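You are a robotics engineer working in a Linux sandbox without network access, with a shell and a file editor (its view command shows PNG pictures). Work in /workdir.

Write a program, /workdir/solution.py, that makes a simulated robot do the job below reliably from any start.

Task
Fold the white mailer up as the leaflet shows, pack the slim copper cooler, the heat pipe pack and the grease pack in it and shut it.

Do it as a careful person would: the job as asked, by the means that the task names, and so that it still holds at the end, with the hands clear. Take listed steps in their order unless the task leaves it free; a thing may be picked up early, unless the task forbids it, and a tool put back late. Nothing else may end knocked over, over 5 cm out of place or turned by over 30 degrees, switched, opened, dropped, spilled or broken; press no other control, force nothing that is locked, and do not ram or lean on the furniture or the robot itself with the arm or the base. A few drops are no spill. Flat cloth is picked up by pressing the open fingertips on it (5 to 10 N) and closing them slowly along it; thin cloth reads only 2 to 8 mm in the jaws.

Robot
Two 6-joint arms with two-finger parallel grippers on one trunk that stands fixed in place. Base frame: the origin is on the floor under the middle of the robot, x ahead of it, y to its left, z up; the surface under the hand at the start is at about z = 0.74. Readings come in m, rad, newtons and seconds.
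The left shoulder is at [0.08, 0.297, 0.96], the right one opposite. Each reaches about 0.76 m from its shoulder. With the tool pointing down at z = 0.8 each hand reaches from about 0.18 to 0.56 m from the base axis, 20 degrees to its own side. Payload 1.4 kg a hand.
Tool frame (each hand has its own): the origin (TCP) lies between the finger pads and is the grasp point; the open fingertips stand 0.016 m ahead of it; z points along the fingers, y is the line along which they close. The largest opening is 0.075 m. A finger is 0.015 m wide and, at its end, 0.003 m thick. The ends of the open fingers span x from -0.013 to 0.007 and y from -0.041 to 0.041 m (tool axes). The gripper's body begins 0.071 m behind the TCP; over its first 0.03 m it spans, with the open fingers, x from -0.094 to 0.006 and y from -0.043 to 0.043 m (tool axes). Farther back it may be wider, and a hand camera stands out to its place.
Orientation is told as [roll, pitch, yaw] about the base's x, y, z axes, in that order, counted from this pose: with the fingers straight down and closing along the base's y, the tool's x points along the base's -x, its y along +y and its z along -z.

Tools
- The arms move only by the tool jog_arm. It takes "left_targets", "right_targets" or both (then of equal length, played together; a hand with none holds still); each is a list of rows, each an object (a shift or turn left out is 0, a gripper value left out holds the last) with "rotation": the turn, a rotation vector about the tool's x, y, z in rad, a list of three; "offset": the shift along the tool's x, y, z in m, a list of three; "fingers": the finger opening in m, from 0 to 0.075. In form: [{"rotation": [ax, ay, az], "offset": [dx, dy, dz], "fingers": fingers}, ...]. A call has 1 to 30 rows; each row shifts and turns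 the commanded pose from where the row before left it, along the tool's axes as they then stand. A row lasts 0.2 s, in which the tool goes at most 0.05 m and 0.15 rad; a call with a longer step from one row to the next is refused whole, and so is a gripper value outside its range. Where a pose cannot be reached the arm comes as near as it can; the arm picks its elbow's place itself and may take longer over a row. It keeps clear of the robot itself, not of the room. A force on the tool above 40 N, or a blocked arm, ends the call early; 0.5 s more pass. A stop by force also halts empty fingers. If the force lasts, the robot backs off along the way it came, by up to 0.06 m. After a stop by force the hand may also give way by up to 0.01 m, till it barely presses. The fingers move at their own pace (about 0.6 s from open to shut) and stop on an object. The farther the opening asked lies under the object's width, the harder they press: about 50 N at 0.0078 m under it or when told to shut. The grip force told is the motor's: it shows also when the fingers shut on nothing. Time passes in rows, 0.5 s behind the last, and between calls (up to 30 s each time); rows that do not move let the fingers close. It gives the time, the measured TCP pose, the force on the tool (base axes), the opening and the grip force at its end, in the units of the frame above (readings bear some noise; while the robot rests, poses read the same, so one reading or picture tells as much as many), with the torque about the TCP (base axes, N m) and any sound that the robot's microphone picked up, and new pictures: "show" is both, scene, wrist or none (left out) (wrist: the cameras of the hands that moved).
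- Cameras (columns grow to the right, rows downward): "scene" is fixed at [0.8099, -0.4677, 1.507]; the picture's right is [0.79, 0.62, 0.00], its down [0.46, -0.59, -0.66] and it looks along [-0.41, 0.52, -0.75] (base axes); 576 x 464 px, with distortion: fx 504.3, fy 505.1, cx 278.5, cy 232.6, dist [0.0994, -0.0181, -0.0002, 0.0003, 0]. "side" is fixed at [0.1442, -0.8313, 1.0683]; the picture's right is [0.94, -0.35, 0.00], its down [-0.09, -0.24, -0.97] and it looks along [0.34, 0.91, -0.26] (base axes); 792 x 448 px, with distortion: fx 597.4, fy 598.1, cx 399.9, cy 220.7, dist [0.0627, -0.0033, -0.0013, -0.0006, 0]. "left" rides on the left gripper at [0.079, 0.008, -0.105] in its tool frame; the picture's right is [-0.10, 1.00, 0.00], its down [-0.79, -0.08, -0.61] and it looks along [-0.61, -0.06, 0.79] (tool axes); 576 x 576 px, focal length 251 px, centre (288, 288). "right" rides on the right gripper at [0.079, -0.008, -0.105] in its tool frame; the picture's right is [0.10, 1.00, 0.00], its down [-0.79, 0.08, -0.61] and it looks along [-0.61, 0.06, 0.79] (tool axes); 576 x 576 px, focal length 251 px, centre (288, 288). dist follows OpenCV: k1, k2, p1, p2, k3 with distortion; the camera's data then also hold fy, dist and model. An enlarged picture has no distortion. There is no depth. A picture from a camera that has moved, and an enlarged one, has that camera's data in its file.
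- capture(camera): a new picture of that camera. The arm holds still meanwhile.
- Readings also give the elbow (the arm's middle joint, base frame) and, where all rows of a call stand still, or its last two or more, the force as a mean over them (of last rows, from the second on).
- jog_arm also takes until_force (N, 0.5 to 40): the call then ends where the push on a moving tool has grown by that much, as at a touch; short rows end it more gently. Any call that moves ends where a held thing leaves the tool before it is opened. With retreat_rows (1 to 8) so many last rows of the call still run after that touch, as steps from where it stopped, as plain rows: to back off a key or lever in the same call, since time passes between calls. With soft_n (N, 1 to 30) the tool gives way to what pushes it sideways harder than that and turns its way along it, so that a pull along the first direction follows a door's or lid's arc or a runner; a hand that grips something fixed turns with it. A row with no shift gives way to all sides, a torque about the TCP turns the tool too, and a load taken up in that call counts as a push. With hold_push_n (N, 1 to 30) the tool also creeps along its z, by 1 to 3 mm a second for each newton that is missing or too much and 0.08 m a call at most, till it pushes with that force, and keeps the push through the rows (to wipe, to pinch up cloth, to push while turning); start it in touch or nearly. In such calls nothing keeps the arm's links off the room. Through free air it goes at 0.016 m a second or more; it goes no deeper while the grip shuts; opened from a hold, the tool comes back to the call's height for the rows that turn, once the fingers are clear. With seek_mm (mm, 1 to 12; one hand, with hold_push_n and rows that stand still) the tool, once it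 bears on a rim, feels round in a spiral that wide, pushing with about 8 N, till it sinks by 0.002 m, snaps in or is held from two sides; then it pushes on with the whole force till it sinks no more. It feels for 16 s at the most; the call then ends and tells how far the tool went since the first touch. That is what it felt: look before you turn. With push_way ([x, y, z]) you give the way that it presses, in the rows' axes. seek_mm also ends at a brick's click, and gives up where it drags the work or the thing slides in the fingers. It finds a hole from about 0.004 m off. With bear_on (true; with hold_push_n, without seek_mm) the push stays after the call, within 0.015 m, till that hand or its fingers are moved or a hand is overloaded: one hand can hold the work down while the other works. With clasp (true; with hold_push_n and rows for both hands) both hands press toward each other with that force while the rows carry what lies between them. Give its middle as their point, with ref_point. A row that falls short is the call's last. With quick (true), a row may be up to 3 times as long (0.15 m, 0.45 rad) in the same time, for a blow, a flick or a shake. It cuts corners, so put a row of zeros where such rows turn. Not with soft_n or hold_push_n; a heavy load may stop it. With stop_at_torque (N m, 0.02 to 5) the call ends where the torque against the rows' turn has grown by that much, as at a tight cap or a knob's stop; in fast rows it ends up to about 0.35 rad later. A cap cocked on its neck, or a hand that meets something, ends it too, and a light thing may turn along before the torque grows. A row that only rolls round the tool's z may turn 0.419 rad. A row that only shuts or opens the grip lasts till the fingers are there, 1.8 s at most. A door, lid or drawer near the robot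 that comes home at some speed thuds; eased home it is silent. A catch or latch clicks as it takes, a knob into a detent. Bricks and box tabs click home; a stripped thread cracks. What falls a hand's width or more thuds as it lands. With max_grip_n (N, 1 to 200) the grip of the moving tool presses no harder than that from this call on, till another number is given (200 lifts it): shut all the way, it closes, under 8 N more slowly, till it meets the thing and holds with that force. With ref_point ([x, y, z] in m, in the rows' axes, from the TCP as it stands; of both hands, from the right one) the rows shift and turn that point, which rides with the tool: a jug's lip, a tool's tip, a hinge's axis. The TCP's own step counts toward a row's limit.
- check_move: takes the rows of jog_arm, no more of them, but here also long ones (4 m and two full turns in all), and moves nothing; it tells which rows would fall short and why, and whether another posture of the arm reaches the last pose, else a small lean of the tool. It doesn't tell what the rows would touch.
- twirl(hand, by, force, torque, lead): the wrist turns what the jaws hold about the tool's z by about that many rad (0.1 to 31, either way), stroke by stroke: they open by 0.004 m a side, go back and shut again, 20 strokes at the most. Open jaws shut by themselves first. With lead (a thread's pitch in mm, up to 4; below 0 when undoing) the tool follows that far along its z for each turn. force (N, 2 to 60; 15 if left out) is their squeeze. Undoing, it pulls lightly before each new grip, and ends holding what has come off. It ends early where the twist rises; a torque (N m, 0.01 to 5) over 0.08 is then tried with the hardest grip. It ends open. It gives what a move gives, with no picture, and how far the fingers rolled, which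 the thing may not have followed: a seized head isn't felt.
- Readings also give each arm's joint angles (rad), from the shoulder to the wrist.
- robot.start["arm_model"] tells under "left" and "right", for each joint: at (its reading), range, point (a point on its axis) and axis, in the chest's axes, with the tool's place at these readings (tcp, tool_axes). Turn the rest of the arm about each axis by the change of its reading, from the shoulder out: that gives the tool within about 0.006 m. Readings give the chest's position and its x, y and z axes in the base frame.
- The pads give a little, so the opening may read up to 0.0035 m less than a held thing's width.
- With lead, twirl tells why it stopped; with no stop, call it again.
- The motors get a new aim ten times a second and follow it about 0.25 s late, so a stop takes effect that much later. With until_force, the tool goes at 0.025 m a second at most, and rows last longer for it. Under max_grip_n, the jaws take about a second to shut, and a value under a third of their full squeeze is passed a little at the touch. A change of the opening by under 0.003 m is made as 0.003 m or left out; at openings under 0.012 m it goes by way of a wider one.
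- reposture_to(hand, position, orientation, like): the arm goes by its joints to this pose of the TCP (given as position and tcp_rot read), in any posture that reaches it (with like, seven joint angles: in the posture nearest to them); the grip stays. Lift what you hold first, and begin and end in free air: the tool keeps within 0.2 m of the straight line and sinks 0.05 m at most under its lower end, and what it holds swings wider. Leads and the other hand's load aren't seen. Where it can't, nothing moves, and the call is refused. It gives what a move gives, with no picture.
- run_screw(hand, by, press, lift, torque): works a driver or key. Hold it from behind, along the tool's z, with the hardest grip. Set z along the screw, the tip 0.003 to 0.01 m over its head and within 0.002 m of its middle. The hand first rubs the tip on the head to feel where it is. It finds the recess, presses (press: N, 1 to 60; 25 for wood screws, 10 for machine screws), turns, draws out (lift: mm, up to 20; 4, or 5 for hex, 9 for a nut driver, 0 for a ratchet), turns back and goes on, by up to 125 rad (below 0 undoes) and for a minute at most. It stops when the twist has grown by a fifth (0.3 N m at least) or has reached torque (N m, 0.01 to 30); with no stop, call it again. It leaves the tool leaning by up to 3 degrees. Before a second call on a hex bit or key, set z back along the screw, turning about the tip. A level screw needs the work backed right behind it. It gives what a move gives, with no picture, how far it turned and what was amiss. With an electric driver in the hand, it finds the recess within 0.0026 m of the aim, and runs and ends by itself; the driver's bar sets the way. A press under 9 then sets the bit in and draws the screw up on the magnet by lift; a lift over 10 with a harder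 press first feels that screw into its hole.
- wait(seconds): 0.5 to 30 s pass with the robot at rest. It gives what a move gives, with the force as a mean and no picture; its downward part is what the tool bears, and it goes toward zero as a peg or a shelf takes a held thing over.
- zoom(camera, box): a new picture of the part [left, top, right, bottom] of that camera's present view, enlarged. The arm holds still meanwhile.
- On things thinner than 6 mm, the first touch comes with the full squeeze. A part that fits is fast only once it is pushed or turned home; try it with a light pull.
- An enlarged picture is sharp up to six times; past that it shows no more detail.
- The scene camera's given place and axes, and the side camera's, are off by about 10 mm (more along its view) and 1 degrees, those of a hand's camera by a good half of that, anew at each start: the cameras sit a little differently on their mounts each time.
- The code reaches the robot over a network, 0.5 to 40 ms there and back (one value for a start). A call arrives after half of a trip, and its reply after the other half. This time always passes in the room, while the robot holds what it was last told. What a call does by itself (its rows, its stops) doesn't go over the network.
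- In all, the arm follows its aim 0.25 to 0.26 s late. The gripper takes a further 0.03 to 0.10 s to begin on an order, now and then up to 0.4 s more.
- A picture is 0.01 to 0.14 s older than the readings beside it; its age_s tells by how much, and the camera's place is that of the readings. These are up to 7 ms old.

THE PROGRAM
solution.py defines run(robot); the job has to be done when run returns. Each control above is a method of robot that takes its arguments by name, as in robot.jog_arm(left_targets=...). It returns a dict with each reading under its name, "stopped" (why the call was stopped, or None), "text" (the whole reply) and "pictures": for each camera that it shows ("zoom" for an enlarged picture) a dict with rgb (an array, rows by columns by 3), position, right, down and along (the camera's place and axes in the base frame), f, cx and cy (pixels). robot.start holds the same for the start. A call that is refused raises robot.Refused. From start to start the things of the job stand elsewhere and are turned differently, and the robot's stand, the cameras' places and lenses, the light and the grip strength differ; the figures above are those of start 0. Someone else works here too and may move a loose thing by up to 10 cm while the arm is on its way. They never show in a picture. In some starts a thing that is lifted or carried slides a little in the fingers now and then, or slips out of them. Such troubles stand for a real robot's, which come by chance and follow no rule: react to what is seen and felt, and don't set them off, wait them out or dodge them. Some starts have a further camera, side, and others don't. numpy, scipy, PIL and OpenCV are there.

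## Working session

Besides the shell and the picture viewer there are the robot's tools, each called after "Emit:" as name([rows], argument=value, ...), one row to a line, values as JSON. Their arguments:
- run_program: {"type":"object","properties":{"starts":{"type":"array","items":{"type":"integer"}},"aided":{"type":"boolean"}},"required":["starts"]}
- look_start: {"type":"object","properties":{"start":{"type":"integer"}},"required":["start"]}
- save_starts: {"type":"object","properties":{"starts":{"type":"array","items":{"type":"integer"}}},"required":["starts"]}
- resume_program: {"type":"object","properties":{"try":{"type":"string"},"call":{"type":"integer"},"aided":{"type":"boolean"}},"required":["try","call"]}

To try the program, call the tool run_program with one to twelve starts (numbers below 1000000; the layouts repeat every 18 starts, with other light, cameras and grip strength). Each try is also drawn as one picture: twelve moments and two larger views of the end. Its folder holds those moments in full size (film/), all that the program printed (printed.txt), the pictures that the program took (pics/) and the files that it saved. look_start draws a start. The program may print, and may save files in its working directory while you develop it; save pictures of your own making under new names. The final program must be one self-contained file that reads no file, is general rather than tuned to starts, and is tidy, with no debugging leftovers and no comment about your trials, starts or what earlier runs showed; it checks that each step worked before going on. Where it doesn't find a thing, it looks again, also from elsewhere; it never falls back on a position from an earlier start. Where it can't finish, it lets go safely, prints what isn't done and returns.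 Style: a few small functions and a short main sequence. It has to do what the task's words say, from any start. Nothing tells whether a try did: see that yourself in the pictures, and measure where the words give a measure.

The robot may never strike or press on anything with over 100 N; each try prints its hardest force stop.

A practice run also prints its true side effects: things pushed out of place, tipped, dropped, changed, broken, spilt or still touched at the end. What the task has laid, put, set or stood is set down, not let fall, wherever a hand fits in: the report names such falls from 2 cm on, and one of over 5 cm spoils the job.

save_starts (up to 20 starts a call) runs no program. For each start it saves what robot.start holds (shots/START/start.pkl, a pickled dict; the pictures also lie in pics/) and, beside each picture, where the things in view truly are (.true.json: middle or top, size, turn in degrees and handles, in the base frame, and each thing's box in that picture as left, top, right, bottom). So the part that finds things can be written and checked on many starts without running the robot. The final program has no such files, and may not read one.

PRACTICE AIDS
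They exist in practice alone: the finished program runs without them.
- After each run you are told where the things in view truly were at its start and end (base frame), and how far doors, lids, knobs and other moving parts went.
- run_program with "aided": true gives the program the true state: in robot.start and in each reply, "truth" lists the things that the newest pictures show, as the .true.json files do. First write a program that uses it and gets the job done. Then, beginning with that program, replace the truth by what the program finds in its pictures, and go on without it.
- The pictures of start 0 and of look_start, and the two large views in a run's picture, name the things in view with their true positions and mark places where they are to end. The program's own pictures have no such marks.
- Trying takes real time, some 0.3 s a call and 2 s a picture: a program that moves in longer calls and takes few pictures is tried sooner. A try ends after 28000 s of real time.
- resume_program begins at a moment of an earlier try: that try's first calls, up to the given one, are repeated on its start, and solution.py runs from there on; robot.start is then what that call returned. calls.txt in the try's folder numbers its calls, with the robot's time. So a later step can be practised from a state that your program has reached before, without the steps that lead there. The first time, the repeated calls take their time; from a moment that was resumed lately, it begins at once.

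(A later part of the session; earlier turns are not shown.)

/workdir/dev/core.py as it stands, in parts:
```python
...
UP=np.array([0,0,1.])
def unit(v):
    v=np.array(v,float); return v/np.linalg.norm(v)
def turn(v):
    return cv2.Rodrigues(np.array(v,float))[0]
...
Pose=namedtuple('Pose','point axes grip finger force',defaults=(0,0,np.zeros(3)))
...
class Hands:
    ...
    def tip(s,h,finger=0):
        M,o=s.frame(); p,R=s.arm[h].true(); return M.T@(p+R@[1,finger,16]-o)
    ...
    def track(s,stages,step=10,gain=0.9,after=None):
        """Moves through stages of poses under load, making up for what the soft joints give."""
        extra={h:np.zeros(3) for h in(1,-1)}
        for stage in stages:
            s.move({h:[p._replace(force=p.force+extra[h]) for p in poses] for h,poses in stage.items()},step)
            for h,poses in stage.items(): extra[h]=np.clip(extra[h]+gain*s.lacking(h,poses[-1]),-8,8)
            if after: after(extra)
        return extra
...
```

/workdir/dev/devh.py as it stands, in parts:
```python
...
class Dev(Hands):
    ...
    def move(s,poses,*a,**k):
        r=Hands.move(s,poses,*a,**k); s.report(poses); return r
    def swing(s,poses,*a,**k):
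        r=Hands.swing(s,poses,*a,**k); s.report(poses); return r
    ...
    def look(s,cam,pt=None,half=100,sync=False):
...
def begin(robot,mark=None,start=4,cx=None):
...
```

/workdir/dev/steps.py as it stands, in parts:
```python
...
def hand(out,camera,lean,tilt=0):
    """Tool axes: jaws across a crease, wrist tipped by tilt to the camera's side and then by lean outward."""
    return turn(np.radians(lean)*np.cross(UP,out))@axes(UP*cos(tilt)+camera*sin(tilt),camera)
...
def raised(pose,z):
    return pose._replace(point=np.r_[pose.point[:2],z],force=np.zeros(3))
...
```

```bash
cd /workdir; cat dev/devh.py; cat dev/blank.py; cat dev/cal4.py; cat solution.py; cat dev/o.sh dev/show.sh dev/fk.py
```

```text
import sys,pickle,os,glob
from core import *
from PIL import Image
from blank import project
np.set_printoptions(precision=1,suppress=True,linewidth=200)
TN={'front wall':'front','back wall':'back','lid':'lid','tuck flap':'flap'}
for w,s in(('right',1),('left',-1)):
    for a,b in(('front ear','front ear'),('back ear','back ear'),('outer wall','outer'),('wall top','top'),('inner wall','inner'),('lid wing','wing')): TN[w+' '+a]=(b,s)
def sh(k): return k[0].upper()+(k[1] if k=='flap' else '') if isinstance(k,str) else ''.join(w[0] for w in k[0].split())+'+-'[k[1]<0]
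def gpoints(g):
    t=[0,10,22,39,51,58,70]; xm=[-5,-11,-20,-40,-60,-80,-98]; th=[2.5,5,8,12,16,18,20]; P=[]; lab=[]
    for k in(1,-1):
        for d in np.arange(0,80,4.):
            x0=np.interp(d,t,xm); T=np.interp(d,t,th)
            for x in np.linspace(x0,7,int((7-x0)/4)+2):
                for y in(0,T*np.interp(x,[x0,max(x0+1,-10)],[.4,1])): P.append((x,k*(g/2+y),16-d)); lab.append('f%+d t%d'%(k,d))
    W=max(43,g/2+22)
    for x in np.linspace(-94,6,21):
        for y in np.linspace(-W,W,21):
            for d in(80 if abs(y)>43 else 87,100): P.append((x,y,16-d)); lab.append('rail')
    for a in range(0,360,12):
        for d in range(100,211,8): P.append((-44+29*cos(a),29*sin(a),16-d)); lab.append('cyl')
        for d in range(210,250,8): P.append((-44+42*cos(a),42*sin(a),16-d)); lab.append('wrist')
    for x in np.linspace(70,100,6):
        for y in np.linspace(-18,18,6):
            for d in(108,124,140): P.append((x,y,16-d)); lab.append('cam')
    for x in range(-15,80,5): P.append((x,0,-125)); lab.append('stalk')
    return np.array(P),lab
def pdist(P,poly):
    A=np.array(poly,float); B=np.roll(A,-1,0); d=B-A; v=P[:,None,:2]-A
    t=np.clip((v*d).sum(2)/(d*d).sum(1),0,1); e=np.linalg.norm(v-t[...,None]*d,axis=2).min(1)
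    c=((A[:,1]>P[:,1:2])!=(B[:,1]>P[:,1:2]))&(P[:,:1]<A[:,0]+d[:,0]*(P[:,1:2]-A[:,1])/np.where(d[:,1]==0,1e-9,d[:,1]))
    return np.hypot(np.where(c.sum(1)%2,0,e),P[:,2]-1.5)-1.5
class Counter:
    def __init__(s,r,n): s.r=r; s.n=n; s.start=r.start
    def __getattr__(s,k):
        f=getattr(s.r,k)
        def g(**a): s.n+=1; return f(**a)
        return g
class Dev(Hands):
    fake=False; k=0; verbose=True; shown={}
    def move(s,poses,*a,**k):
        r=Hands.move(s,poses,*a,**k); s.report(poses); return r
    def swing(s,poses,*a,**k):
        r=Hands.swing(s,poses,*a,**k); s.report(poses); return r
    def take(s,r):
        for l in r['text'].split('\n'):
            if any(w in l.lower() for w in('sound','click','thud','heard')): print('   SOUND',l[:120])
        return Hands.take(s,r)
    def report(s,poses):
        if not s.verbose: return
        for h,p in poses.items():
            a=s.arm[h]; p=p[-1]
            if s.fake: print(' LR'[(h+3)//2],np.round(p.point),'q',np.degrees(a.goal).round().astype(int).tolist(),s.clear(h))
            else: print(' LR'[(h+3)//2],np.round(p.point),'e',s.tip(h,p.finger)-p.point,'F',(s.frame()[0].T@a.force).round(),'w %.1f/%.0f t %.0f'%(a.width,a.squeeze,s.reply['clock']))
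    def cloud(s,h,q=None):
        a=s.arm[h]; p,R=a.true(a.goal if q is None else q); G,lab=gpoints(a.grip); W=[G@R.T+p]
        p0,_,P,A=a.chain(a.goal if q is None else q); P=P+p-p0; c=P[4]+A[4]*((P[5]-P[4])@A[4]); u=A[4]*np.sign(A[4]@(P[3]-P[2])); v=np.cross(u,R[:,2])
        H=[c+t*u+r*(v*cos(k)+R[:,2]*sin(k)) for t in range(0,105,8) for k in range(0,360,15) for r in([33] if t<100 else [10,22,33])]
        d=unit(P[3]-P[2]); v=unit(np.cross(d,UP)); w=np.cross(d,v)
        F=[P[3]-t*d+36*(v*cos(k)+w*sin(k)) for t in range(-30,200,12) for k in range(0,360,20)]
        return np.vstack(W+[H,F]),lab+['motor']*len(H)+['arm']*len(F)
    def clear(s,h):
        W,lab=s.cloud(h); M,o=s.frame(); P=(W-o)@M; out=[]; deep=np.array([not(l[0]=='f' and int(l.split('t')[1])<9) for l in lab])
        for n,(R,t) in panel_frames(s.angle).items():
            d=pdist((P-t)@R,PANELS[n].outline)+np.where(deep,0,0 if abs(R[2,2])<.999 else 99)
            d=d+np.where(P[:,2]<12,99*(abs(R[2,2])>.999),0); i=d.argmin()
            if d[i]<7: out.append('%s:%.0f(%s)'%(sh(n),d[i],lab[i]))
        d=np.linalg.norm(np.maximum(W[:,[0,2]]-[172,850],0),axis=1); i=d.argmin()
        if d[i]<10: out.append('BEAM:%.0f(%s)'%(d[i] if d[i] else (W[:,0]-172)[d==0].min(),lab[i]))
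        body=np.array([l[0]!='f' for l in lab]); 
        if P[body,2].min()<25: out.append('TABLE:%.0f'%P[body,2].min())
        from scipy.spatial import cKDTree
        d=cKDTree(s.cloud(-h)[0]).query(W)[0].min()
        if d<45: out.append('ARM:%.0f'%d)
        return ' '.join(out)
    def play(s,paths,settle,**o):
        if not s.fake: return Hands.play(s,paths,settle,**o)
        for h,p in paths.items():
            a=s.arm[h]; a.q=a.goal=a.aim=p[-1][0]; a.grip=a.width=p[-1][2]
        s.time+=0.7+0.2*max(map(len,paths.values()))+settle*.7
        return True
    def wait(s,t):
        if s.fake: s.time+=t
        else: s.take(s.robot.wait(seconds=t))
    def look(s,cam,pt=None,half=100,sync=False):
        if s.fake: return
        s.k+=1; name=f'e{s.k:02d}'; M,o=s.frame()
        if cam in(1,-1):
            p,R=s.arm[cam].true(); sg=-cam; cam=s.arm[cam].name
            c=dict(position=(p+R@[79,8*sg,-105])/1e3,right=R@[-.1*sg,1,0],down=R@[-.79,-.08*sg,-.61],along=R@[-.61,-.06*sg,.79],f=251,cx=288,cy=288); H=W=576
        else: c=s.start['pictures'][cam]; H,W=c['rgb'].shape[:2]
        if pt is None: r=s.robot.capture(camera=cam); pic=r['pictures'][cam]
        else:
            P=(o+M@pt)/1e3; u,v=project(c,P); k=c['f']*half/1e3/((P-c['position'])@c['along'])
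            r=s.robot.zoom(camera=cam,box=[int(max(0,u-k)),int(max(0,v-k)),int(min(W,u+k)),int(min(H,v+k))]); pic=r['pictures']['zoom']
        Image.fromarray(pic['rgb']).save(name+'.png'); T=r.get('truth',[])
        pickle.dump((cam,pic,T,{h:a.q for h,a in s.arm.items()},s.place.copy()),open(name+'.pkl','wb'))
        now={TN[t['name'][13:]]:t['now'] for t in T if 'now' in t}; s.now=now; m=[t for t in T if t['name']=='white mailer']
        print('  >>',name,' '.join(f'{sh(k)}={v:.0f}' for k,v in sorted(now.items(),key=lambda kv:sh(kv[0])) if abs(v-s.shown.get(k,0))>0.9),'|',*[(t['centre'],t['yaw'],t['tilt']) for t in m])
        s.shown={**s.shown,**{k:v for k,v in now.items() if abs(v-s.shown.get(k,0))>0.9}}
        if sync and m:
            new=np.r_[np.array(m[0]['centre'][:2])*1e3,np.radians(m[0]['yaw'])]; d=new-s.place; d[2]=(d[2]+np.pi)%(2*np.pi)-np.pi
            s.place=s.place+np.where(abs(d)>[.7,.7,.011],d,0)
        sys.stdout.flush(); return now
    def mark(s,name):
        if s.fake: print('-----',name,round(s.time)); return
        r=s.robot; s.calls=r.n; s.robot=None; s.reply=dict(s.reply,pictures=None); s.where=os.path.basename(os.getcwd())
        pickle.dump(s,open(f'/workdir/dev/marks/{name}.pkl','wb')); s.robot=r; print('----- MARK',name,s.where,'call',r.n); sys.stdout.flush()
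def begin(robot,mark=None,start=4,cx=None):
    if robot is not None: sys.stdout=open('out.txt','w')
    if mark and robot is not None:
        b=pickle.load(open(f'/workdir/dev/marks/{mark}.pkl','rb')); b.robot=Counter(robot,b.calls); b.k=0
        for a in b.arm.values():
            if not hasattr(a,'bend'): a.bend=np.zeros(6); a.push=np.zeros(3)
        return b
    st=pickle.load(open(f'/workdir/shots/{start}/start.pkl','rb')); b=Dev(robot and Counter(robot,0),st); b.start=st; b.angle={k:0 for k in PANELS}
    c=pickle.load(open('/workdir/dev/cal4.pkl','rb'))
    for a in b.arm.values(): a.error=c[a.name].copy(); a.error[6:9]*=1e3; a.error[11:14]*=1e3
    x,y,a=pickle.load(open('/workdir/dev/poses.pkl','rb'))[start]; b.place=np.array([cx or x*1e3,y*1e3,a]); b.fake=robot is None; b.time=0
    return b
import numpy as np, cv2
from kin import rv, lg
TABLE=0.74; T=0.003
def mir(P): return [(-x,y) for x,y in P[::-1]]
EAR=[(90,59.5),(139,59.5),(142.7,63),(142.7,105.7),(117.5,119.7),(90,122)]
HALF=[(0,-113.5),(5.3,-114.9),(9.1,-118.7),(10.5,-124),(90.5,-124),(90.5,-122),(117.5,-119.7),(142.7,-105.7),(142.7,-63),(139,-59.5),(139,-57.8),
 (162.2,-57.8),(162.2,-53.7),(168,-53.5),(234.5,-50.5),(234.5,-40),(238,-38),(238,-21),(234.5,-19),(234.5,19),(238,21),(238,38),(234.5,40),(234.5,50.5),(168,53.5),(162.2,53.7),(162.2,57.8),(139,57.8),
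 (139,59.5),(142.7,63),(142.7,105.7),(117.5,119.7),(90.5,122),(90.5,125),(82,125.5),(91,128),(101,133),(111.5,141),(124,153),(141,173),(141,206.5),(82.7,227),(82.7,234.5),(77.7,234.5),(77.7,274),(75,284.5),(67.3,292.3),(56.7,295.3),(0,295.3)]
OUT=np.array(HALF+mir(HALF)[1:-1])/1e3
def samples(poly,step=0.005,minlen=0.008):
    P=[];D=[]
    for a,b in zip(poly,np.roll(poly,-1,0)):
        L=np.linalg.norm(b-a)
        if L<minlen: continue
        n=max(1,int(L/step))
        for k in range(n): P.append(a+(b-a)*(k+.5)/n); D.append((b-a)/L)
    return np.array(P),np.array(D)
def camR(c): return np.stack([c['right'],c['down'],c['along']],1)
def project(c,P,R=None,t=None):
    R=camR(c) if R is None else R; t=c['position'] if t is None else t
    d=(P-t)@R; z=np.maximum(d[...,2],1e-3); x=d[...,0]/z; y=d[...,1]/z
    if c.get('dist') is not None:
        k1,k2,p1,p2,k3=c['dist']; r=np.minimum(x*x+y*y,2.0); k=1+r*(k1+r*(k2+r*k3))
        x,y=x*k+2*p1*x*y+p2*(r+2*x*x),y*k+p1*(r+2*y*y)+2*p2*x*y
    return np.stack([c['cx']-0.5+c['f']*x,c['cy']-0.5+c.get('fy',c['f'])*y],-1)
def samp(im,uv): return cv2.remap(im,uv[...,0].astype('f4'),uv[...,1].astype('f4'),cv2.INTER_LINEAR,borderMode=cv2.BORDER_REPLICATE)
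def fit_cam(c,P,D,R,t,ranges=(24,14,8,4,3,3),mask=None):
    im=cv2.GaussianBlur(c['rgb'].min(2).astype('f4'),(0,0),0.6); H,W=im.shape
    for rg in ranges:
        uv=project(c,P,R,t); e=project(c,P+D*1e-3,R,t)-uv; e/=np.linalg.norm(e,axis=1)[:,None]+1e-9
        n=np.stack([-e[:,1],e[:,0]],1)
        ok=(((P-t)@R)[:,2]>0.03)&(uv>3).all(1)&(uv[:,0]<W-4)&(uv[:,1]<H-4)
        s=np.arange(-rg-1,rg+1.01,0.5); prof=samp(im,uv[:,None]+s[None,:,None]*n[:,None])
        g=prof[:,:-4]-prof[:,4:]; k=np.clip(g.argmax(1),1,g.shape[1]-2); i=np.arange(len(k))
        a,b,cc=g[i,k-1],g[i,k],g[i,k+1]; off=s[k+2]+0.5*np.clip(0.5*(a-cc)/np.minimum(a-2*b+cc,-1e-6),-1,1)
        ok&=b>25
        q=uv+off[:,None]*n
        if mask is not None: ok&=samp(mask,q[:,None])[:,0]<0.5
        for it in range(4):
            u0=project(c,P,R,t); r=((q-u0)*n).sum(1)
            Jm=np.stack([((project(c,P,R@rv(d[3:]),t+d[:3])-u0)*n).sum(1)/1e-5 for d in np.eye(6)*1e-5],1)
            w=ok/(1+(r/max(0.6,rg/4))**2)**2
            Hs=(Jm.T*w)@Jm; dx=np.linalg.solve(Hs+np.diag([1e4]*3+[300]*3),(Jm.T*w)@r); t=t+dx[:3]; R=R@rv(dx[3:])
    good=ok&(abs(r)<1.2)
    return R,t,Hs,good,r,q
import sys; sys.path.insert(0,'/workdir/dev')
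from ctl import *
from scipy.optimize import least_squares
np.set_printoptions(precision=2,suppress=True,linewidth=220)
for s in (13,5,4):
  res=pickle.load(open('dev/cal.pkl','rb'))[s]; d=pickle.load(open(f'shots/{s}/start.pkl','rb'))
  L=pickle.load(open(f'runs/005_start{s}/log.pkl','rb')); out={}
  for h in('left','right'):
    a=Arm(h,d); D=[r for r in res if r[0]==h and r[9]>90]; qs=[np.array(r[3][h+'_joint angles'])[J] for r in D]
    mt=[]
    for r in D:
        p,R=np.array(r[3][h+'_position']),rpy2R(r[3][h+'_tcp_rot']); mt.append((R.T@(r[4]-p),R.T@r[5]))
    mp=np.mean([m[0] for m in mt],0); mR=Rot.from_matrix([m[1] for m in mt]).mean().as_matrix()
    cs=[c for n,c,_,_ in L if n.startswith(h)]; med=np.percentile(np.stack([c['rgb'].max(2) for c in cs]),70,axis=0).astype('f4')
    big=cv2.resize(med[230:330,190:390],None,fx=8,fy=8,interpolation=cv2.INTER_CUBIC)<(np.median(med[230:250,190:390])+45)/2
    tips=[]
    for x0 in(0,800):
        ys,xs=np.nonzero(big[:,x0:x0+800]); top=ys.min(); tips.append([(xs[ys<top+6].mean()+x0+.5)/8+190-.5,top/8+230-.5])
    tips=np.array(tips)
    def f(x,raw=False):
        o=[]; cp=mp+x[11:14]; cR=mR@rv(x[14:17])
        for q,r in zip(qs,D):
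            p,R=a.true(q,x); t=p+R@cp; Rc=R@cR; tip=cR.T@([0,0,.016]-cp)
            o.append(np.r_[((t+Rc@tip)-(r[6]+r[7]@tip))*1e3,np.degrees(lg(r[7].T@Rc))*3])
        u=project(cs[0],np.array([[x[17]+.0055,-.039,.0155],[x[17]+.0055,.039,.0155]]),cR,cp)-tips
        if raw: return np.array(o),u
        return np.r_[np.ravel(o),u.ravel()*3,x[:6]/np.radians([1,1,1,4,2,2]),x[6:9]/.015,x[9:11]/.01,x[11:14]/.005,x[14:17]/.015,x[17]/.002]
    x=least_squares(f,np.zeros(18),loss='soft_l1').x; e,u=f(x,True)
    print(s,h,np.sqrt((e**2).mean(0)),u.ravel(),'\n   off',np.degrees(x[:6]),'base',x[6:9]*1e3,np.degrees(x[9:11]),'cam',x[11:14]*1e3,np.degrees(x[14:17]),x[17]*1e3)
    out[h]=x[:17]
pickle.dump(out,open('dev/cal4.pkl','wb'))
import sys; sys.path.insert(0,'/workdir/dev')
from devh import *; from steps import *
def run(robot):
    b=begin(robot,'pk'); shut(b)
#!/bin/bash
cd /workdir; d=$(ls -d runs/* | tail -1); echo $d; grep -E "${1:-.}" $d/out.txt | cut -c1-${2:-140}
#!/bin/bash
# show.sh cols width
cd /workdir; d=$(ls -dt runs/* | head -1); cd $d; cut -c1-170 out.txt | tail -${3:-80}; python3 ../../dev/mont.py /workdir/pics/m.png ${1:-4} ${2:-400} $(ls e??.png | tail -${4:-30})
import sys; sys.path.insert(0,'/workdir/dev')
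from devh import *; from steps import *
b=begin(None,cx=float(sys.argv[1]))
exec(sys.argv[2])
```

View /workdir/start0/pics/000_scene.png

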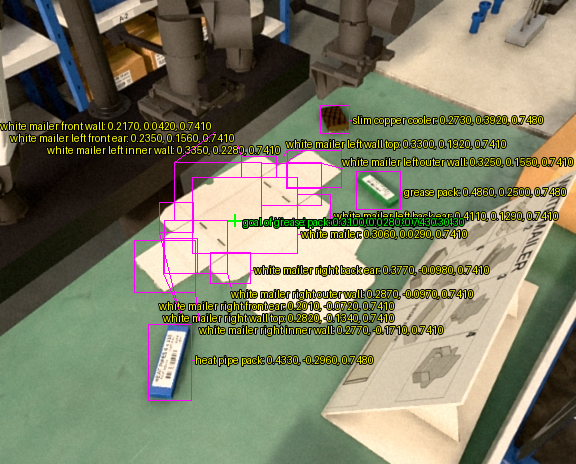

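```bash
cd /workdir; cat dev/top2.py; cat dev/mont.py; ls shots/4 shots/4/pics; python3 -c "
import pickle
d=pickle.load(open('shots/4/start.pkl','rb'))
print(d.keys()); print({k:(v.keys()) for k,v in d['pictures'].items()})
print(pickle.load(open('dev/items.pkl','rb'))[4])
for s in range(18):
    d=pickle.load(open(f'shots/{s}/start.pkl','rb')); print(s,list(d['pictures']),d['pictures']['scene']['position'].round(2),d['pictures']['scene']['rgb'].shape, d['pictures'].get('side',{}).get('position'))
"; cat shots/4/pics/000_scene.true.json | head -c 2500
```

```text
import sys; sys.path.insert(0,'/workdir/dev')
from devh import *
from blank import OUT
I=pickle.load(open('dev/items.pkl','rb')); PO=pickle.load(open('dev/poses.pkl','rb')); tiles=[]; K=0.0031
def px(P): return np.round(np.stack([(0.62-P[...,1])/K,(0.95-P[...,0])/K],-1)).astype(np.int32)
for s in range(18):
    d=pickle.load(open(f'shots/{s}/start.pkl','rb'))
    xs=np.arange(0.95,0.05,-K); ys=np.arange(0.62,-0.58,-K); P=np.stack(np.broadcast_arrays(xs[:,None],ys[None,:],0.74),-1); out=np.zeros(P.shape,'u1'); have=np.zeros(P.shape[:2],bool); back=out.copy()
    for n in('scene','left','right','side'):
        c=d['pictures'][n]; uv=project(c,P); H,W=c['rgb'].shape[:2]
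        im=cv2.remap(c['rgb'],uv[...,0].astype('f4'),uv[...,1].astype('f4'),cv2.INTER_LINEAR)
        ok=(uv>0).all(-1)&(uv[...,0]<W-1)&(uv[...,1]<H-1)&((P-c['position'])@c['along']>0.05)&(im.max(2)>50)
        if n in('left','right'): ok&=uv[...,1]<400
        out[ok&~have]=im[ok&~have]; have|=ok
    for x,y,a,col in((*PO[s],(255,0,255)),(0.37,0,-np.pi/2,(255,255,0))):
        cv2.polylines(out,[px(OUT@np.array([[np.cos(a),np.sin(a)],[-np.sin(a),np.cos(a)]])+[x,y])],True,col,1)
    for t in I[s].values():
        a=np.radians(t['yaw']); cv2.polylines(out,[px(np.array([[1,1],[1,-1],[-1,-1],[-1,1]])*t['size'][:2]/2@np.array([[np.cos(a),np.sin(a)],[-np.sin(a),np.cos(a)]])+t['centre'][:2])],True,(255,0,0),1)
    cv2.putText(out,str(s),(4,20),0,0.7,(255,255,0),2); tiles.append(out)
tiles+=[tiles[0]*0]*2
Image.fromarray(np.vstack([np.hstack(tiles[i:i+5]) for i in range(0,20,5)])).save('pics/m.png')
import sys
from PIL import Image, ImageDraw
# usage: mont.py out cols width files...
out,cols,w=sys.argv[1],int(sys.argv[2]),int(sys.argv[3]); fs=sys.argv[4:]
ims=[Image.open(f).convert('RGB') for f in fs]
ims=[i.resize((w,int(i.size[1]*w/i.size[0])),Image.LANCZOS) for i in ims]
h=max(i.size[1] for i in ims); rows=(len(ims)+cols-1)//cols
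W=Image.new('RGB',(w*cols,h*rows))
for j,i in enumerate(ims):
    ImageDraw.Draw(i).text((3,3),fs[j].split('/')[-1],fill=(255,255,0)); W.paste(i,((j%cols)*w,(j//cols)*h))
W.save(out)
shots/4:
pics
start.pkl

shots/4/pics:
000_left.json
000_left.png
000_left.true.json
000_right.json
000_right.png
000_right.true.json
000_scene.json
000_scene.png
000_scene.true.json
000_side.json
000_side.png
000_side.true.json
dict_keys(['stopped', 'text', 'clock', 'left_position', 'left_tcp_rot', 'left_ft_force', 'left_moment', 'left_grip_width', 'left_finger_force', 'left_joint angles', 'left_elbow', 'right_position', 'right_tcp_rot', 'right_ft_force', 'right_moment', 'right_grip_width', 'right_finger_force', 'right_joint angles', 'right_elbow', 'chest position', 'chest axes', 'pictures', 'arm_model'])
{'scene': dict_keys(['position', 'right', 'down', 'along', 'f', 'cx', 'cy', 'fy', 'dist', 'model', 'age_s', 'rgb']), 'right': dict_keys(['position', 'right', 'down', 'along', 'f', 'cx', 'cy', 'age_s', 'rgb']), 'left': dict_keys(['position', 'right', 'down', 'along', 'f', 'cx', 'cy', 'age_s', 'rgb']), 'side': dict_keys(['position', 'right', 'down', 'along', 'f', 'cx', 'cy', 'fy', 'dist', 'model', 'age_s', 'rgb'])}
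{'slim copper cooler': {'name': 'slim copper cooler', 'centre': [0.464, 0.322, 0.748], 'size': [0.08, 0.05, 0.016], 'yaw': 128.0, 'tilt': 0, 'foot_top_z': [0.74, 0.756], 'box': [141, 279, 197, 328]}, 'heat pipe pack': {'name': 'heat pipe pack', 'centre': [0.448, -0.297, 0.748], 'size': [0.12, 0.036, 0.016], 'yaw': -32.0, 'tilt': 0, 'foot_top_z': [0.74, 0.756]}, 'grease pack': {'name': 'grease pack', 'centre': [0.633, 0.233, 0.748], 'size': [0.1, 0.028, 0.016], 'yaw': -173.0, 'tilt': 0, 'foot_top_z': [0.74, 0.756]}}
0 ['scene', 'right', 'left', 'side'] [ 0.81 -0.47  1.51] (464, 576, 3) [ 0.1442 -0.8313  1.0683]
1 ['scene', 'right', 'left', 'side'] [-0.29  1.34  1.77] (464, 576, 3) [0.259  0.9993 1.112 ]
2 ['scene', 'right', 'left', 'side'] [-0.26  1.3   1.88] (464, 576, 3) [0.1552 0.9708 1.0761]
3 ['scene', 'right', 'left', 'side'] [0.27 1.04 1.67] (464, 576, 3) [ 0.1102 -0.7048  1.0924]
4 ['scene', 'right', 'left', 'side'] [0.35 0.73 1.58] (464, 576, 3) [ 0.1314 -0.7438  1.1397]
5 ['scene', 'right', 'left', 'side'] [0.89 0.5  1.53] (464, 576, 3) [-0.047   0.7569  1.1664]
6 ['scene', 'right', 'left', 'side'] [ 1.   -0.08  1.5 ] (464, 576, 3) [ 0.0047 -0.7927  1.1182]
7 ['scene', 'right', 'left', 'side'] [-0.06 -0.7   1.34] (464, 576, 3) [0.0635 0.6874 1.1434]
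8 ['scene', 'right', 'left', 'side'] [ 0.38 -0.78  1.42] (464, 576, 3) [-0.0598  0.8055  1.1835]
9 ['scene', 'right', 'left', 'side'] [ 0.05 -0.6   1.33] (464, 576, 3) [0.1446 0.9003 1.1802]
10 ['scene', 'right', 'left', 'side'] [ 0.23 -0.5   1.59] (464, 576, 3) [ 0.1663 -0.818   1.0572]
11 ['scene', 'right', 'left', 'side'] [ 1.05 -0.05  1.46] (464, 576, 3) [0.0989 0.9183 1.091 ]
12 ['scene', 'right', 'left', 'side'] [ 0.34 -0.73  1.36] (464, 576, 3) [ 0.2102 -1.5216  1.3829]
13 ['scene', 'right', 'left', 'side'] [-0.02  0.48  1.67] (464, 576, 3) [ 0.0334 -0.8058  1.1364]
14 ['scene', 'right', 'left', 'side'] [1.14 0.53 1.39] (464, 576, 3) [-0.121   0.8515  1.277 ]
15 ['scene', 'right', 'left', 'side'] [ 0.43 -0.77  1.38] (464, 576, 3) [-0.1383  0.8892  1.3252]
16 ['scene', 'right', 'left', 'side'] [0.27 0.6  1.66] (464, 576, 3) [0.2579 0.9711 1.0658]
17 ['scene', 'right', 'left', 'side'] [0.24 0.59 1.41] (464, 576, 3) [ 0.1136 -0.8646  1.1195]
{"time_s": 0.0, "things": [{"name": "white mailer", "centre": [0.359, 0.013, 0.741], "size": [0.186, 0.113, 0.003], "yaw": -90.0, "tilt": 0, "foot_top_z": [0.74, 0.743], "box": [265, 204, 335, 286]}, {"name": "slim copper cooler", "centre": [0.464, 0.322, 0.748], "size": [0.08, 0.05, 0.016], "yaw": 128.0, "tilt": 0, "foot_top_z": [0.74, 0.756], "box": [192, 364, 246, 430]}, {"name": "white mailer inside", "top": [0.363, 0.013, 0.743], "size": [0.142, 0.086], "yaw": -90.0}, {"name": "heat pipe pack", "centre": [0.448, -0.297, 0.748], "size": [0.12, 0.036, 0.016], "yaw": -32.0, "tilt": 0, "foot_top_z": [0.74, 0.756], "box": [239, 112, 294, 146]}, {"name": "grease pack", "centre": [0.633, 0.233, 0.748], "size": [0.1, 0.028, 0.016], "yaw": -173.0, "tilt": 0, "foot_top_z": [0.74, 0.756], "box": [85, 326, 154, 349]}, {"name": "white mailer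 right outer wall", "centre": [0.358, -0.115, 0.741], "moves": "turns", "axis": [-1.0, 0.01, 0.0], "pivot": [0.359, -0.08, 0.741], "now": -0.0, "shut_open": [90.0, 0.0], "box": [274, 179, 336, 207]}, {"name": "white mailer right front ear", "centre": [0.269, -0.101, 0.741], "handles": [[0.273, -0.121, 0.741]], "moves": "turns", "axis": [-1.0, 0.01, 0.0], "pivot": [0.267, -0.076, 0.741], "now": -0.0, "shut_open": [90.0, 0.0], "box": [336, 189, 369, 210]}, {"name": "white mailer right wall top", "centre": [0.358, -0.152, 0.741], "moves": "turns", "axis": [-1.0, 0.01, 0.0], "pivot": [0.358, -0.148, 0.741], "now": 0.0, "shut_open": [90.0, 0.0], "box": [279, 177, 333, 182]}, {"name": "white mailer right inner wall", "centre": [0.358, -0.189, 0.741], "handles": [[0.358, -0.214, 0.741]], "moves": "turns", "axis": [-1.0, 0.01, 0.0], "pivot": [0.358, -0.155, 0.741], "now": 0.0, "shut_open": [90.0, 0.0], "box": [279, 154, 333, 179]}, {"name": "white mailer right back ear", "centre": [0.448, -0.103, 0.741], "handles": [[0.444, -0.122, 0.741]], "moves": "turns", "axis": [-1.0, 0.01, 0.0], "pivot": [0.45, -0.078, 0.741], "now": 0.0, "shut_open": [90.0, 0.0], "box": [240, 184, 274, 205]}, {"name": "white mailer front wall", "centre": [0.269, 0.014, 0.741], "moves": "turns", "axis": [0.01, 1.0, 0.0], "pivot": [0.303, 0.013, 0.741], "now": 0.0, "shut_open": [90.0, 0.0], "box": [332, 208, 373, 286]}, {"name": "white mailer back wall", "centre": [0.45, 0.012, 0.741], "moves": "turns", "axis": [-0.01, -1.0, 0.0], "pivot": [0.416, 0.012, 0.741], "now": -0.0, "shut_open": [90.0, 0.0], "box": [225, 203, 274, 281]}, {"name": "white mailer right lid w
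```

```bash
cd /workdir; python3 dev/top2.py; python3 -c "
import pickle,numpy as np
I=pickle.load(open('dev/items.pkl','rb'))
for s in range(18): print(s,[(k[:4],t['centre'][:2],t['yaw']) for k,t in I[s].items()])"
```

```text
0 [('slim', [0.273, 0.392], -38.0), ('heat', [0.433, -0.296], 123.0), ('grea', [0.486, 0.25], -15.0)]
1 [('slim', [0.456, 0.494], 56.0), ('heat', [0.628, -0.268], 1.0), ('grea', [0.463, 0.38], 34.0)]
2 [('slim', [0.249, 0.358], -173.0), ('heat', [0.463, -0.206], -147.0), ('grea', [0.441, 0.445], -70.0)]
3 [('slim', [0.63, 0.434], 148.0), ('heat', [0.641, -0.262], -97.0), ('grea', [0.441, 0.235], -49.0)]
4 [('slim', [0.464, 0.322], 128.0), ('heat', [0.448, -0.297], -32.0), ('grea', [0.633, 0.233], -173.0)]
5 [('slim', [0.448, 0.376], 29.0), ('heat', [0.497, -0.26], 36.0), ('grea', [0.65, 0.385], -63.0)]
6 [('slim', [0.554, 0.188], -9.0), ('heat', [0.398, -0.367], 46.0), ('grea', [0.473, 0.328], 173.0)]
7 [('slim', [0.383, 0.181], 0.0), ('heat', [0.46, -0.437], -154.0), ('grea', [0.464, 0.262], -36.0)]
8 [('slim', [0.593, 0.163], 162.0), ('heat', [0.656, -0.367], -22.0), ('grea', [0.594, 0.268], -129.0)]
9 [('slim', [0.475, 0.448], -98.0), ('heat', [0.307, -0.225], 76.0), ('grea', [0.294, 0.363], 178.0)]
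10 [('slim', [0.525, 0.319], 169.0), ('heat', [0.5, -0.34], -53.0), ('grea', [0.369, 0.236], 60.0)]
11 [('slim', [0.273, 0.38], -28.0), ('heat', [0.391, -0.262], 59.0), ('grea', [0.455, 0.414], 38.0)]
12 [('slim', [0.35, 0.232], 120.0), ('heat', [0.487, -0.336], 19.0), ('grea', [0.586, 0.291], -166.0)]
13 [('slim', [0.502, 0.341], -69.0), ('heat', [0.608, -0.358], -146.0), ('grea', [0.648, 0.148], -78.0)]
14 [('slim', [0.627, 0.226], 80.0), ('heat', [0.615, -0.246], 95.0), ('grea', [0.481, 0.334], -166.0)]
15 [('slim', [0.375, 0.226], -90.0), ('heat', [0.506, -0.347], -95.0), ('grea', [0.544, 0.212], -64.0)]
16 [('slim', [0.664, 0.292], -171.0), ('heat', [0.586, -0.291], -27.0), ('grea', [0.48, 0.293], -176.0)]
17 [('slim', [0.306, 0.162], -31.0), ('heat', [0.315, -0.38], 13.0), ('grea', [0.549, 0.224], 176.0)]
```

View /workdir/pics/m.png

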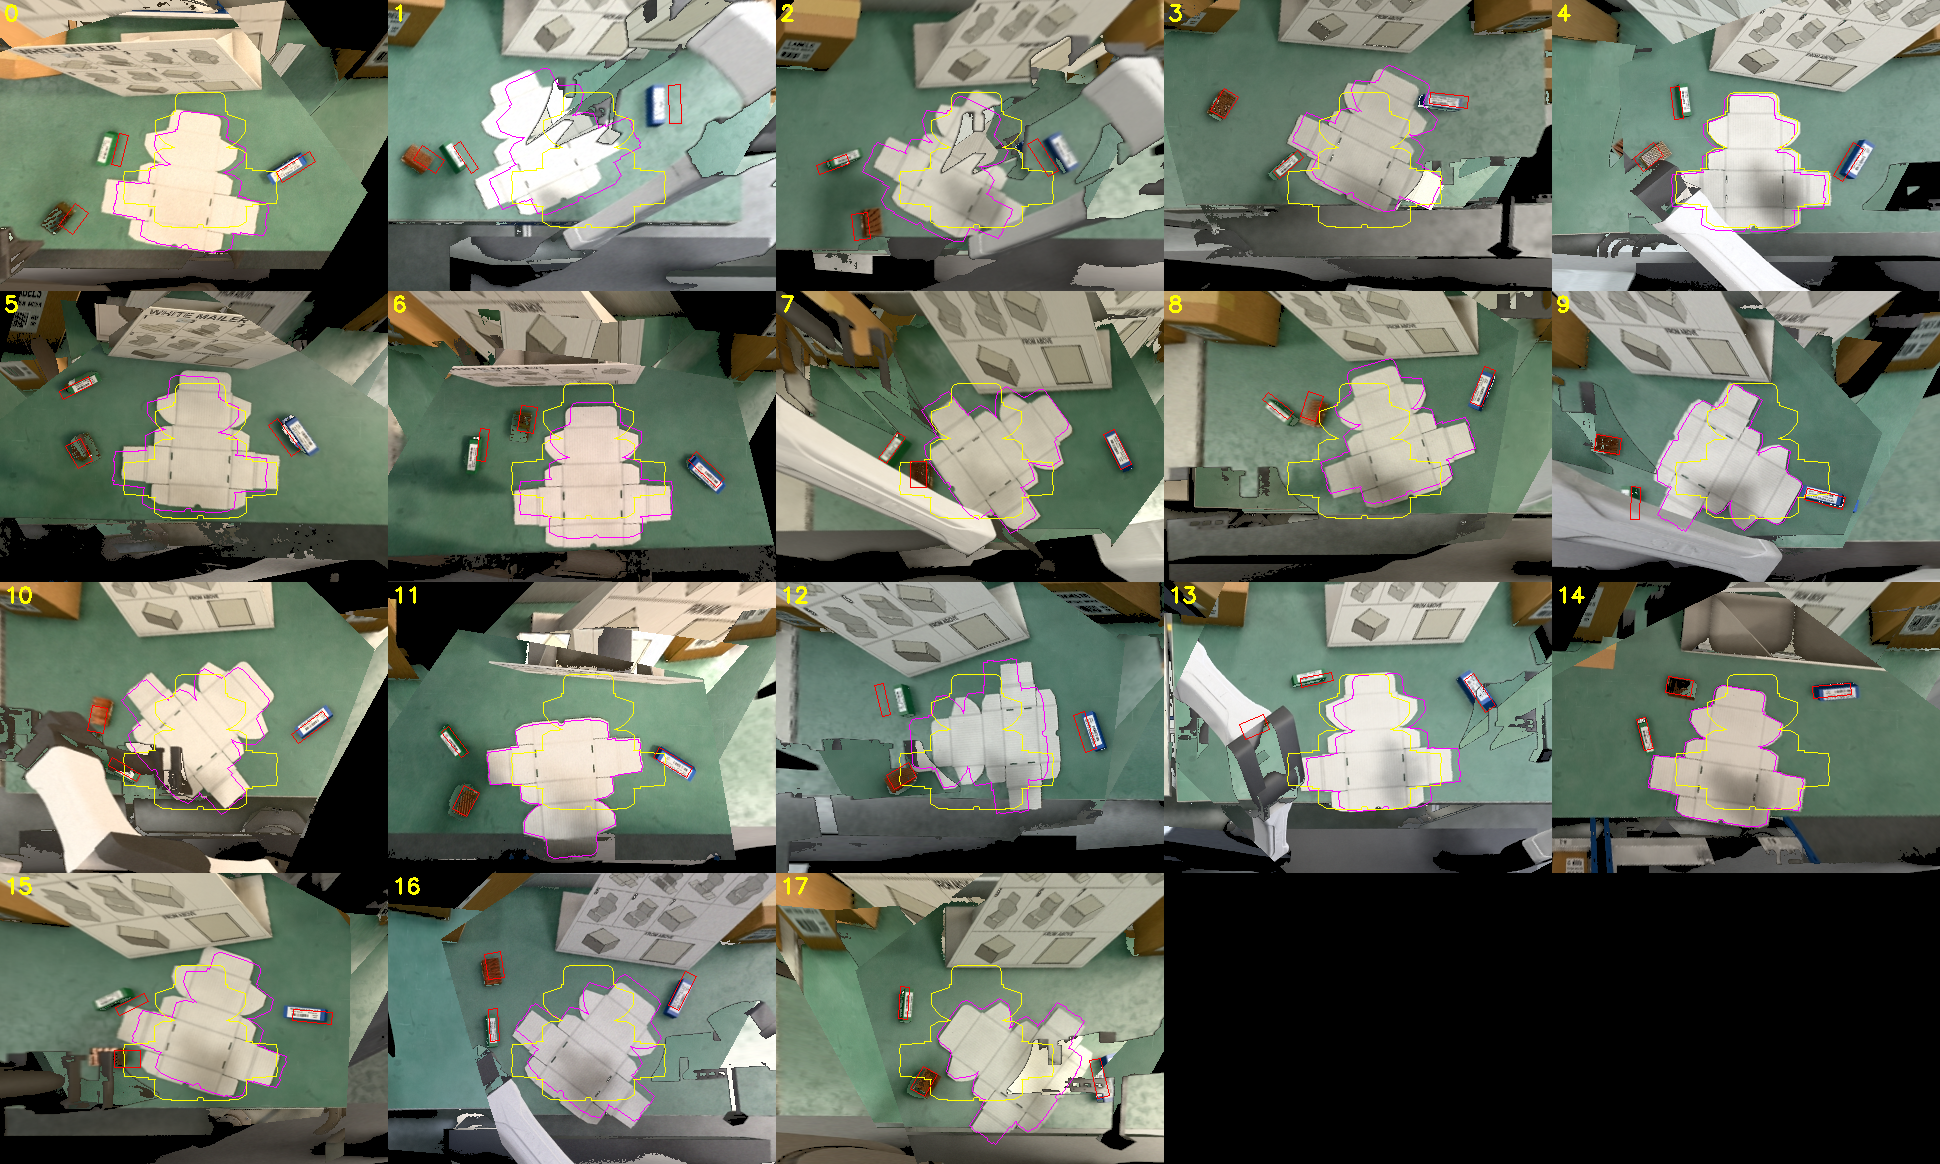

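```bash
cd /workdir; cat > solution.py <<'EOF'
import sys; sys.path.insert(0,'/workdir/dev')
from devh import *; from steps import *
def run(robot):
    b=begin(robot); p0=b.place.copy()
    def at(h,a,shift,press):
        return Pose(turn([0,0,np.radians(a)])@[h*120,-40,2.]+[0,40,0]+np.array(shift),hand(h*X,-Y,15,5),0,0,-press*UP)
    b.swing({h:[raised(at(h,0,[0,0,0],0),60)] for h in(1,-1)})
    b.move({h:[raised(at(h,0,[0,0,0],0),8)] for h in(1,-1)},settle=1)
    b.move({h:[at(h,0,[0,0,0],0),at(h,0,[0,0,0],8)] for h in(1,-1)},8); b.look('scene')
    for a in(10,20,30,40):
        b.move({h:[at(h,u,[0,-u*.3,0],8) for u in(a-5,a)] for h in(1,-1)},10); b.look('scene')
    b.move({h:[at(h,40,[-u,-12,0],8) for u in(20,40)] for h in(1,-1)},10); b.look('scene')
    b.move({h:[at(h,40,[-40,-12,0],0),raised(at(h,40,[-40,-12,0],0),60)] for h in(1,-1)},10); b.look('scene')
EOF
```

```text
(no output)
```

Emit:
run_program(starts=[4], aided=true)

```text
start 4: the program crashed; ended at 12 s after 19 calls; force stops 0; side effects: parcel right side is still touched; parcel left side is still touched; picture: runs/064_start4/film.png
truly, at the start (base frame, m): white mailer middle [0.359, 0.013, 0.741], turned -90.0 degrees; slim copper cooler middle [0.464, 0.322, 0.748], turned 128.0 degrees; white mailer inside top [0.363, 0.013, 0.743], turned -90.0 degrees; heat pipe pack middle [0.448, -0.297, 0.748], turned -32.0 degrees; grease pack middle [0.633, 0.233, 0.748], turned -173.0 degrees; white mailer right outer wall middle [0.358, -0.115, 0.741], turned to -0.0 degrees (shut 90.0, open 0.0); white mailer right front ear middle [0.269, -0.101, 0.741], turned to -0.0 degrees (shut 90.0, open 0.0); white mailer right wall top middle [0.358, -0.152, 0.741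], turned to 0.0 degrees (shut 90.0, open 0.0); white mailer right inner wall middle [0.358, -0.189, 0.741], turned to 0.0 degrees (shut 90.0, open 0.0); white mailer right back ear middle [0.448, -0.103, 0.741], turned to 0.0 degrees (shut 90.0, open 0.0); white mailer front wall middle [0.269, 0.014, 0.741], turned to 0.0 degrees (shut 90.0, open 0.0); white mailer back wall middle [0.45, 0.012, 0.741], turned to -0.0 degrees (shut 90.0, open 0.0); white mailer right lid wing middle [0.538, -0.096, 0.741], turned to 0.0 degrees (shut 90.0, open 0.0); white mailer left front ear middle [0.271, 0.129, 0.741], turned to -0.0 degrees (shut 90.0, open 0.0); white mailer lid middle [0.539, 0.011, 0.741], turned to -0.0 degrees (shut 90.0, open 0.0); white mailer left outer wall middle [0.361, 0.14, 0.741], turned to -0.0 degrees (shut 90.0, open 0.0)
truly, at the end (base frame, m): white mailer middle [0.356, 0.003, 0.741], turned -83.0 degrees; slim copper cooler middle [0.464, 0.322, 0.748], turned 128.0 degrees; white mailer inside top [0.36, 0.004, 0.743], turned -83.0 degrees; heat pipe pack middle [0.448, -0.297, 0.748], turned -32.0 degrees; grease pack middle [0.633, 0.233, 0.748], turned -173.0 degrees; white mailer right outer wall middle [0.372, -0.123, 0.741], turned to -0.0 degrees (shut 90.0, open 0.0); white mailer left outer wall middle [0.34, 0.13, 0.741], turned to -0.0 degrees (shut 90.0, open 0.0); white mailer right wall top middle [0.376, -0.16, 0.741], turned to 0.1 degrees (shut 90.0, open 0.0); white mailer left wall top middle [0.335, 0.167, 0.742], turned to 0.1 degrees (shut 90.0, open 0.0); white mailer left front ear middle [0.253, 0.106, 0.742], turned to 0.0 degrees (shut 90.0, open 0.0); white mailer right inner wall middle [0.381, -0.197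, 0.742], turned to 0.0 degrees (shut 90.0, open 0.0); white mailer right back ear middle [0.459, -0.1, 0.742], turned to 0.0 degrees (shut 90.0, open 0.0); white mailer left inner wall middle [0.33, 0.203, 0.742], turned to 0.0 degrees (shut 90.0, open 0.0); white mailer right front ear middle [0.282, -0.122, 0.742], turned to 0.0 degrees (shut 90.0, open 0.0); white mailer left back ear middle [0.43, 0.129, 0.742], turned to 0.0 degrees (shut 90.0, open 0.0); white mailer front wall middle [0.266, -0.008, 0.742], turned to 0.0 degrees (shut 90.0, open 0.0)
truly, parts that move: white mailer right outer wall turns from 90 (shut) to 0 (open) degrees: -0 at the start, -0 to -0 on the way, -0 at the end; white mailer right front ear turns from 90 (shut) to 0 (open) degrees: -0 at the start, -0 to -0 on the way, 0 at the end; white mailer right wall top turns from 90 (shut) to 0 (open) degrees: 0 at the start, 0 to 0.1 on the way, 0.1 at the end; white mailer right inner wall turns from 90 (shut) to 0 (open) degrees: 0 at the start, 0 to 0 on the way, 0 at the end; white mailer right back ear turns from 90 (shut) to 0 (open) degrees: 0 at the start, 0 to 0 on the way, 0 at the end; white mailer front wall turns from 90 (shut) to 0 (open) degrees: 0 at the start, 0 to 0 on the way, 0 at the end; white mailer back wall turns from 90 (shut) to 0 (open) degrees: -0 at the start, -0 to -0 on the way, -0 at the end; white mailer right lid wing turns from 90 (shut) to 0 (open) degrees: 0 at the start, 0 to 0 on the way, 0 at the end
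Traceback (most recent call last):
  File "solution.py", line 11, in run
    b.move({h:[at(h,u,[0,-u*.3,0],8) for u in(a-5,a)] for h in(1,-1)},10); b.look('scene')
    ~~~~~~^^^^^^^^^^^^^^^^^^^^^^^^^^^^^^^^^^^^^^^^^^^^^^^^^^^^^^^^^^^^^^^
  File "/workdir/dev/devh.py", line 43, in move
    r=Hands.move(s,poses,*a,**k); s.report(poses); return r
  File "/workdir/dev/core.py", line 157, in move
    return s.play({h:s.line(h,p,step) for h,p in poses.items()},settle,**options)
           ~~~~~~^^^^^^^^^^^^^^^^^^^^^^^^^^^^^^^^^^^^^^^^^^^^^^^^^^^^^^^^^^^^^^^^
  File "/workdir/dev/devh.py", line 78, in play
    if not s.fake: return Hands.play(s,paths,settle,**o)
                          ~~~~~~~~~~^^^^^^^^^^^^^^^^^^^^
  File "/workdir/dev/core.py", line 136, in play
    done=s.send({h:s.arm[h].rows(path+path[-1:]*(n-len(path))) for h,path in paths.items()},**options)
  File "/workdir/dev/core.py", line 128, in send
    if 'every row' not in text: raise Trouble(text[:200])
                                ^^^^^^^^^^^^^^^^^^^^^^^^^
core.Trouble: left hand would fall short: row 1, 2, 3, 4 (row 1: the arm would meet the robot's body; short by 0.003 m and 0.0 rad; no clear posture reaches the last pose from here; it does with the tool turned by
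```

```bash
cd /workdir; dev/o.sh
```

```text
runs/064_start4
R [120.   0.  60.] e [ 0.8 -2.4 -1.9] F [-0. -0.  4.] w 0.0/42 t 3
L [-120.    0.   60.] e [ 2.6 -5.4 -3.6] F [ 2.  7. -2.] w 0.0/44 t 3
R [120.   0.   8.] e [ 0.2  0.6 -1.3] F [-2.  4. -1.] w 0.0/42 t 5
L [-120.    0.    8.] e [1.5 0.4 0.1] F [ 3.  5. -3.] w 0.0/44 t 5
R [120.   0.   2.] e [ 1.2 -2.9 -1.3] F [-1.  1. 12.] w 0.0/41 t 6
L [-120.    0.    2.] e [ 1.6 -5.5 -0.7] F [-0.  1. 13.] w 0.0/45 t 6
  >> e01  | ([0.359, 0.013, 0.741], -90.0, 0)
R [125.  18.   2.] e [ -2.8 -19.2  -1.5] F [ 1. -8. 11.] w 0.0/42 t 8
L [-111.  -23.    2.] e [-5. 17.  1.] F [-3.  8.  7.] w 0.0/44 t 8
  >> e02  | ([0.359, 0.013, 0.741], -90.0, 0)
R [126.  37.   2.] e [ -0.5 -34.3  -1.6] F [ 1. -9. 11.] w 0.0/42 t 10
L [-99. -45.   2.] e [-10.9  29.5   1. ] F [-3.  8.  8.] w 0.0/45 t 10
  >> e03  | ([0.358, 0.01, 0.741], -88.0, 0)
R [124.  56.   2.] e [  5.4 -43.1  -1.2] F [ 2. -9. 12.] w 0.0/42 t 12
L [-84. -64.   2.] e [-13.4  31.2   1.4] F [-5.  9.  8.] w 0.0/44 t 12
  >> e04  | ([0.356, 0.003, 0.741], -83.0, 0)
```

```bash
cd /workdir; cat > solution.py <<'EOF'
import sys; sys.path.insert(0,'/workdir/dev')
from devh import *; from steps import *
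def run(robot):
    b=begin(robot); p0=b.place.copy()
    def pt(h,t): return turn([0,0,np.radians(-30+45*t)])@[h*78,0,2.]+[0,45,0]+t*np.array([-55,-10,0])
    def at(h,t,press,drag=0):
        return Pose(pt(h,t),hand(h*X,-Y,22,0),0,0,-press*UP+drag*unit(pt(h,t+.01)-pt(h,t)))
    b.swing({h:[raised(at(h,0,0),60)] for h in(1,-1)})
    b.move({h:[raised(at(h,0,0),8)] for h in(1,-1)},settle=1)
    b.move({h:[at(h,0,0),at(h,0,4)] for h in(1,-1)},8); b.look('scene')
    b.track([{h:[at(h,t,4,3.5)] for h in(1,-1)} for t in np.linspace(0,1,6)[1:]],10,after=lambda e:(print(e),b.look('scene')))
    here={h:at(h,1,0)._replace(point=b.tip(h)) for h in(1,-1)}
    b.move({h:[here[h]._replace(force=-3*UP),here[h],raised(here[h],60)] for h in(1,-1)},10); b.look('scene')
EOF
```

```text
(no output)
```

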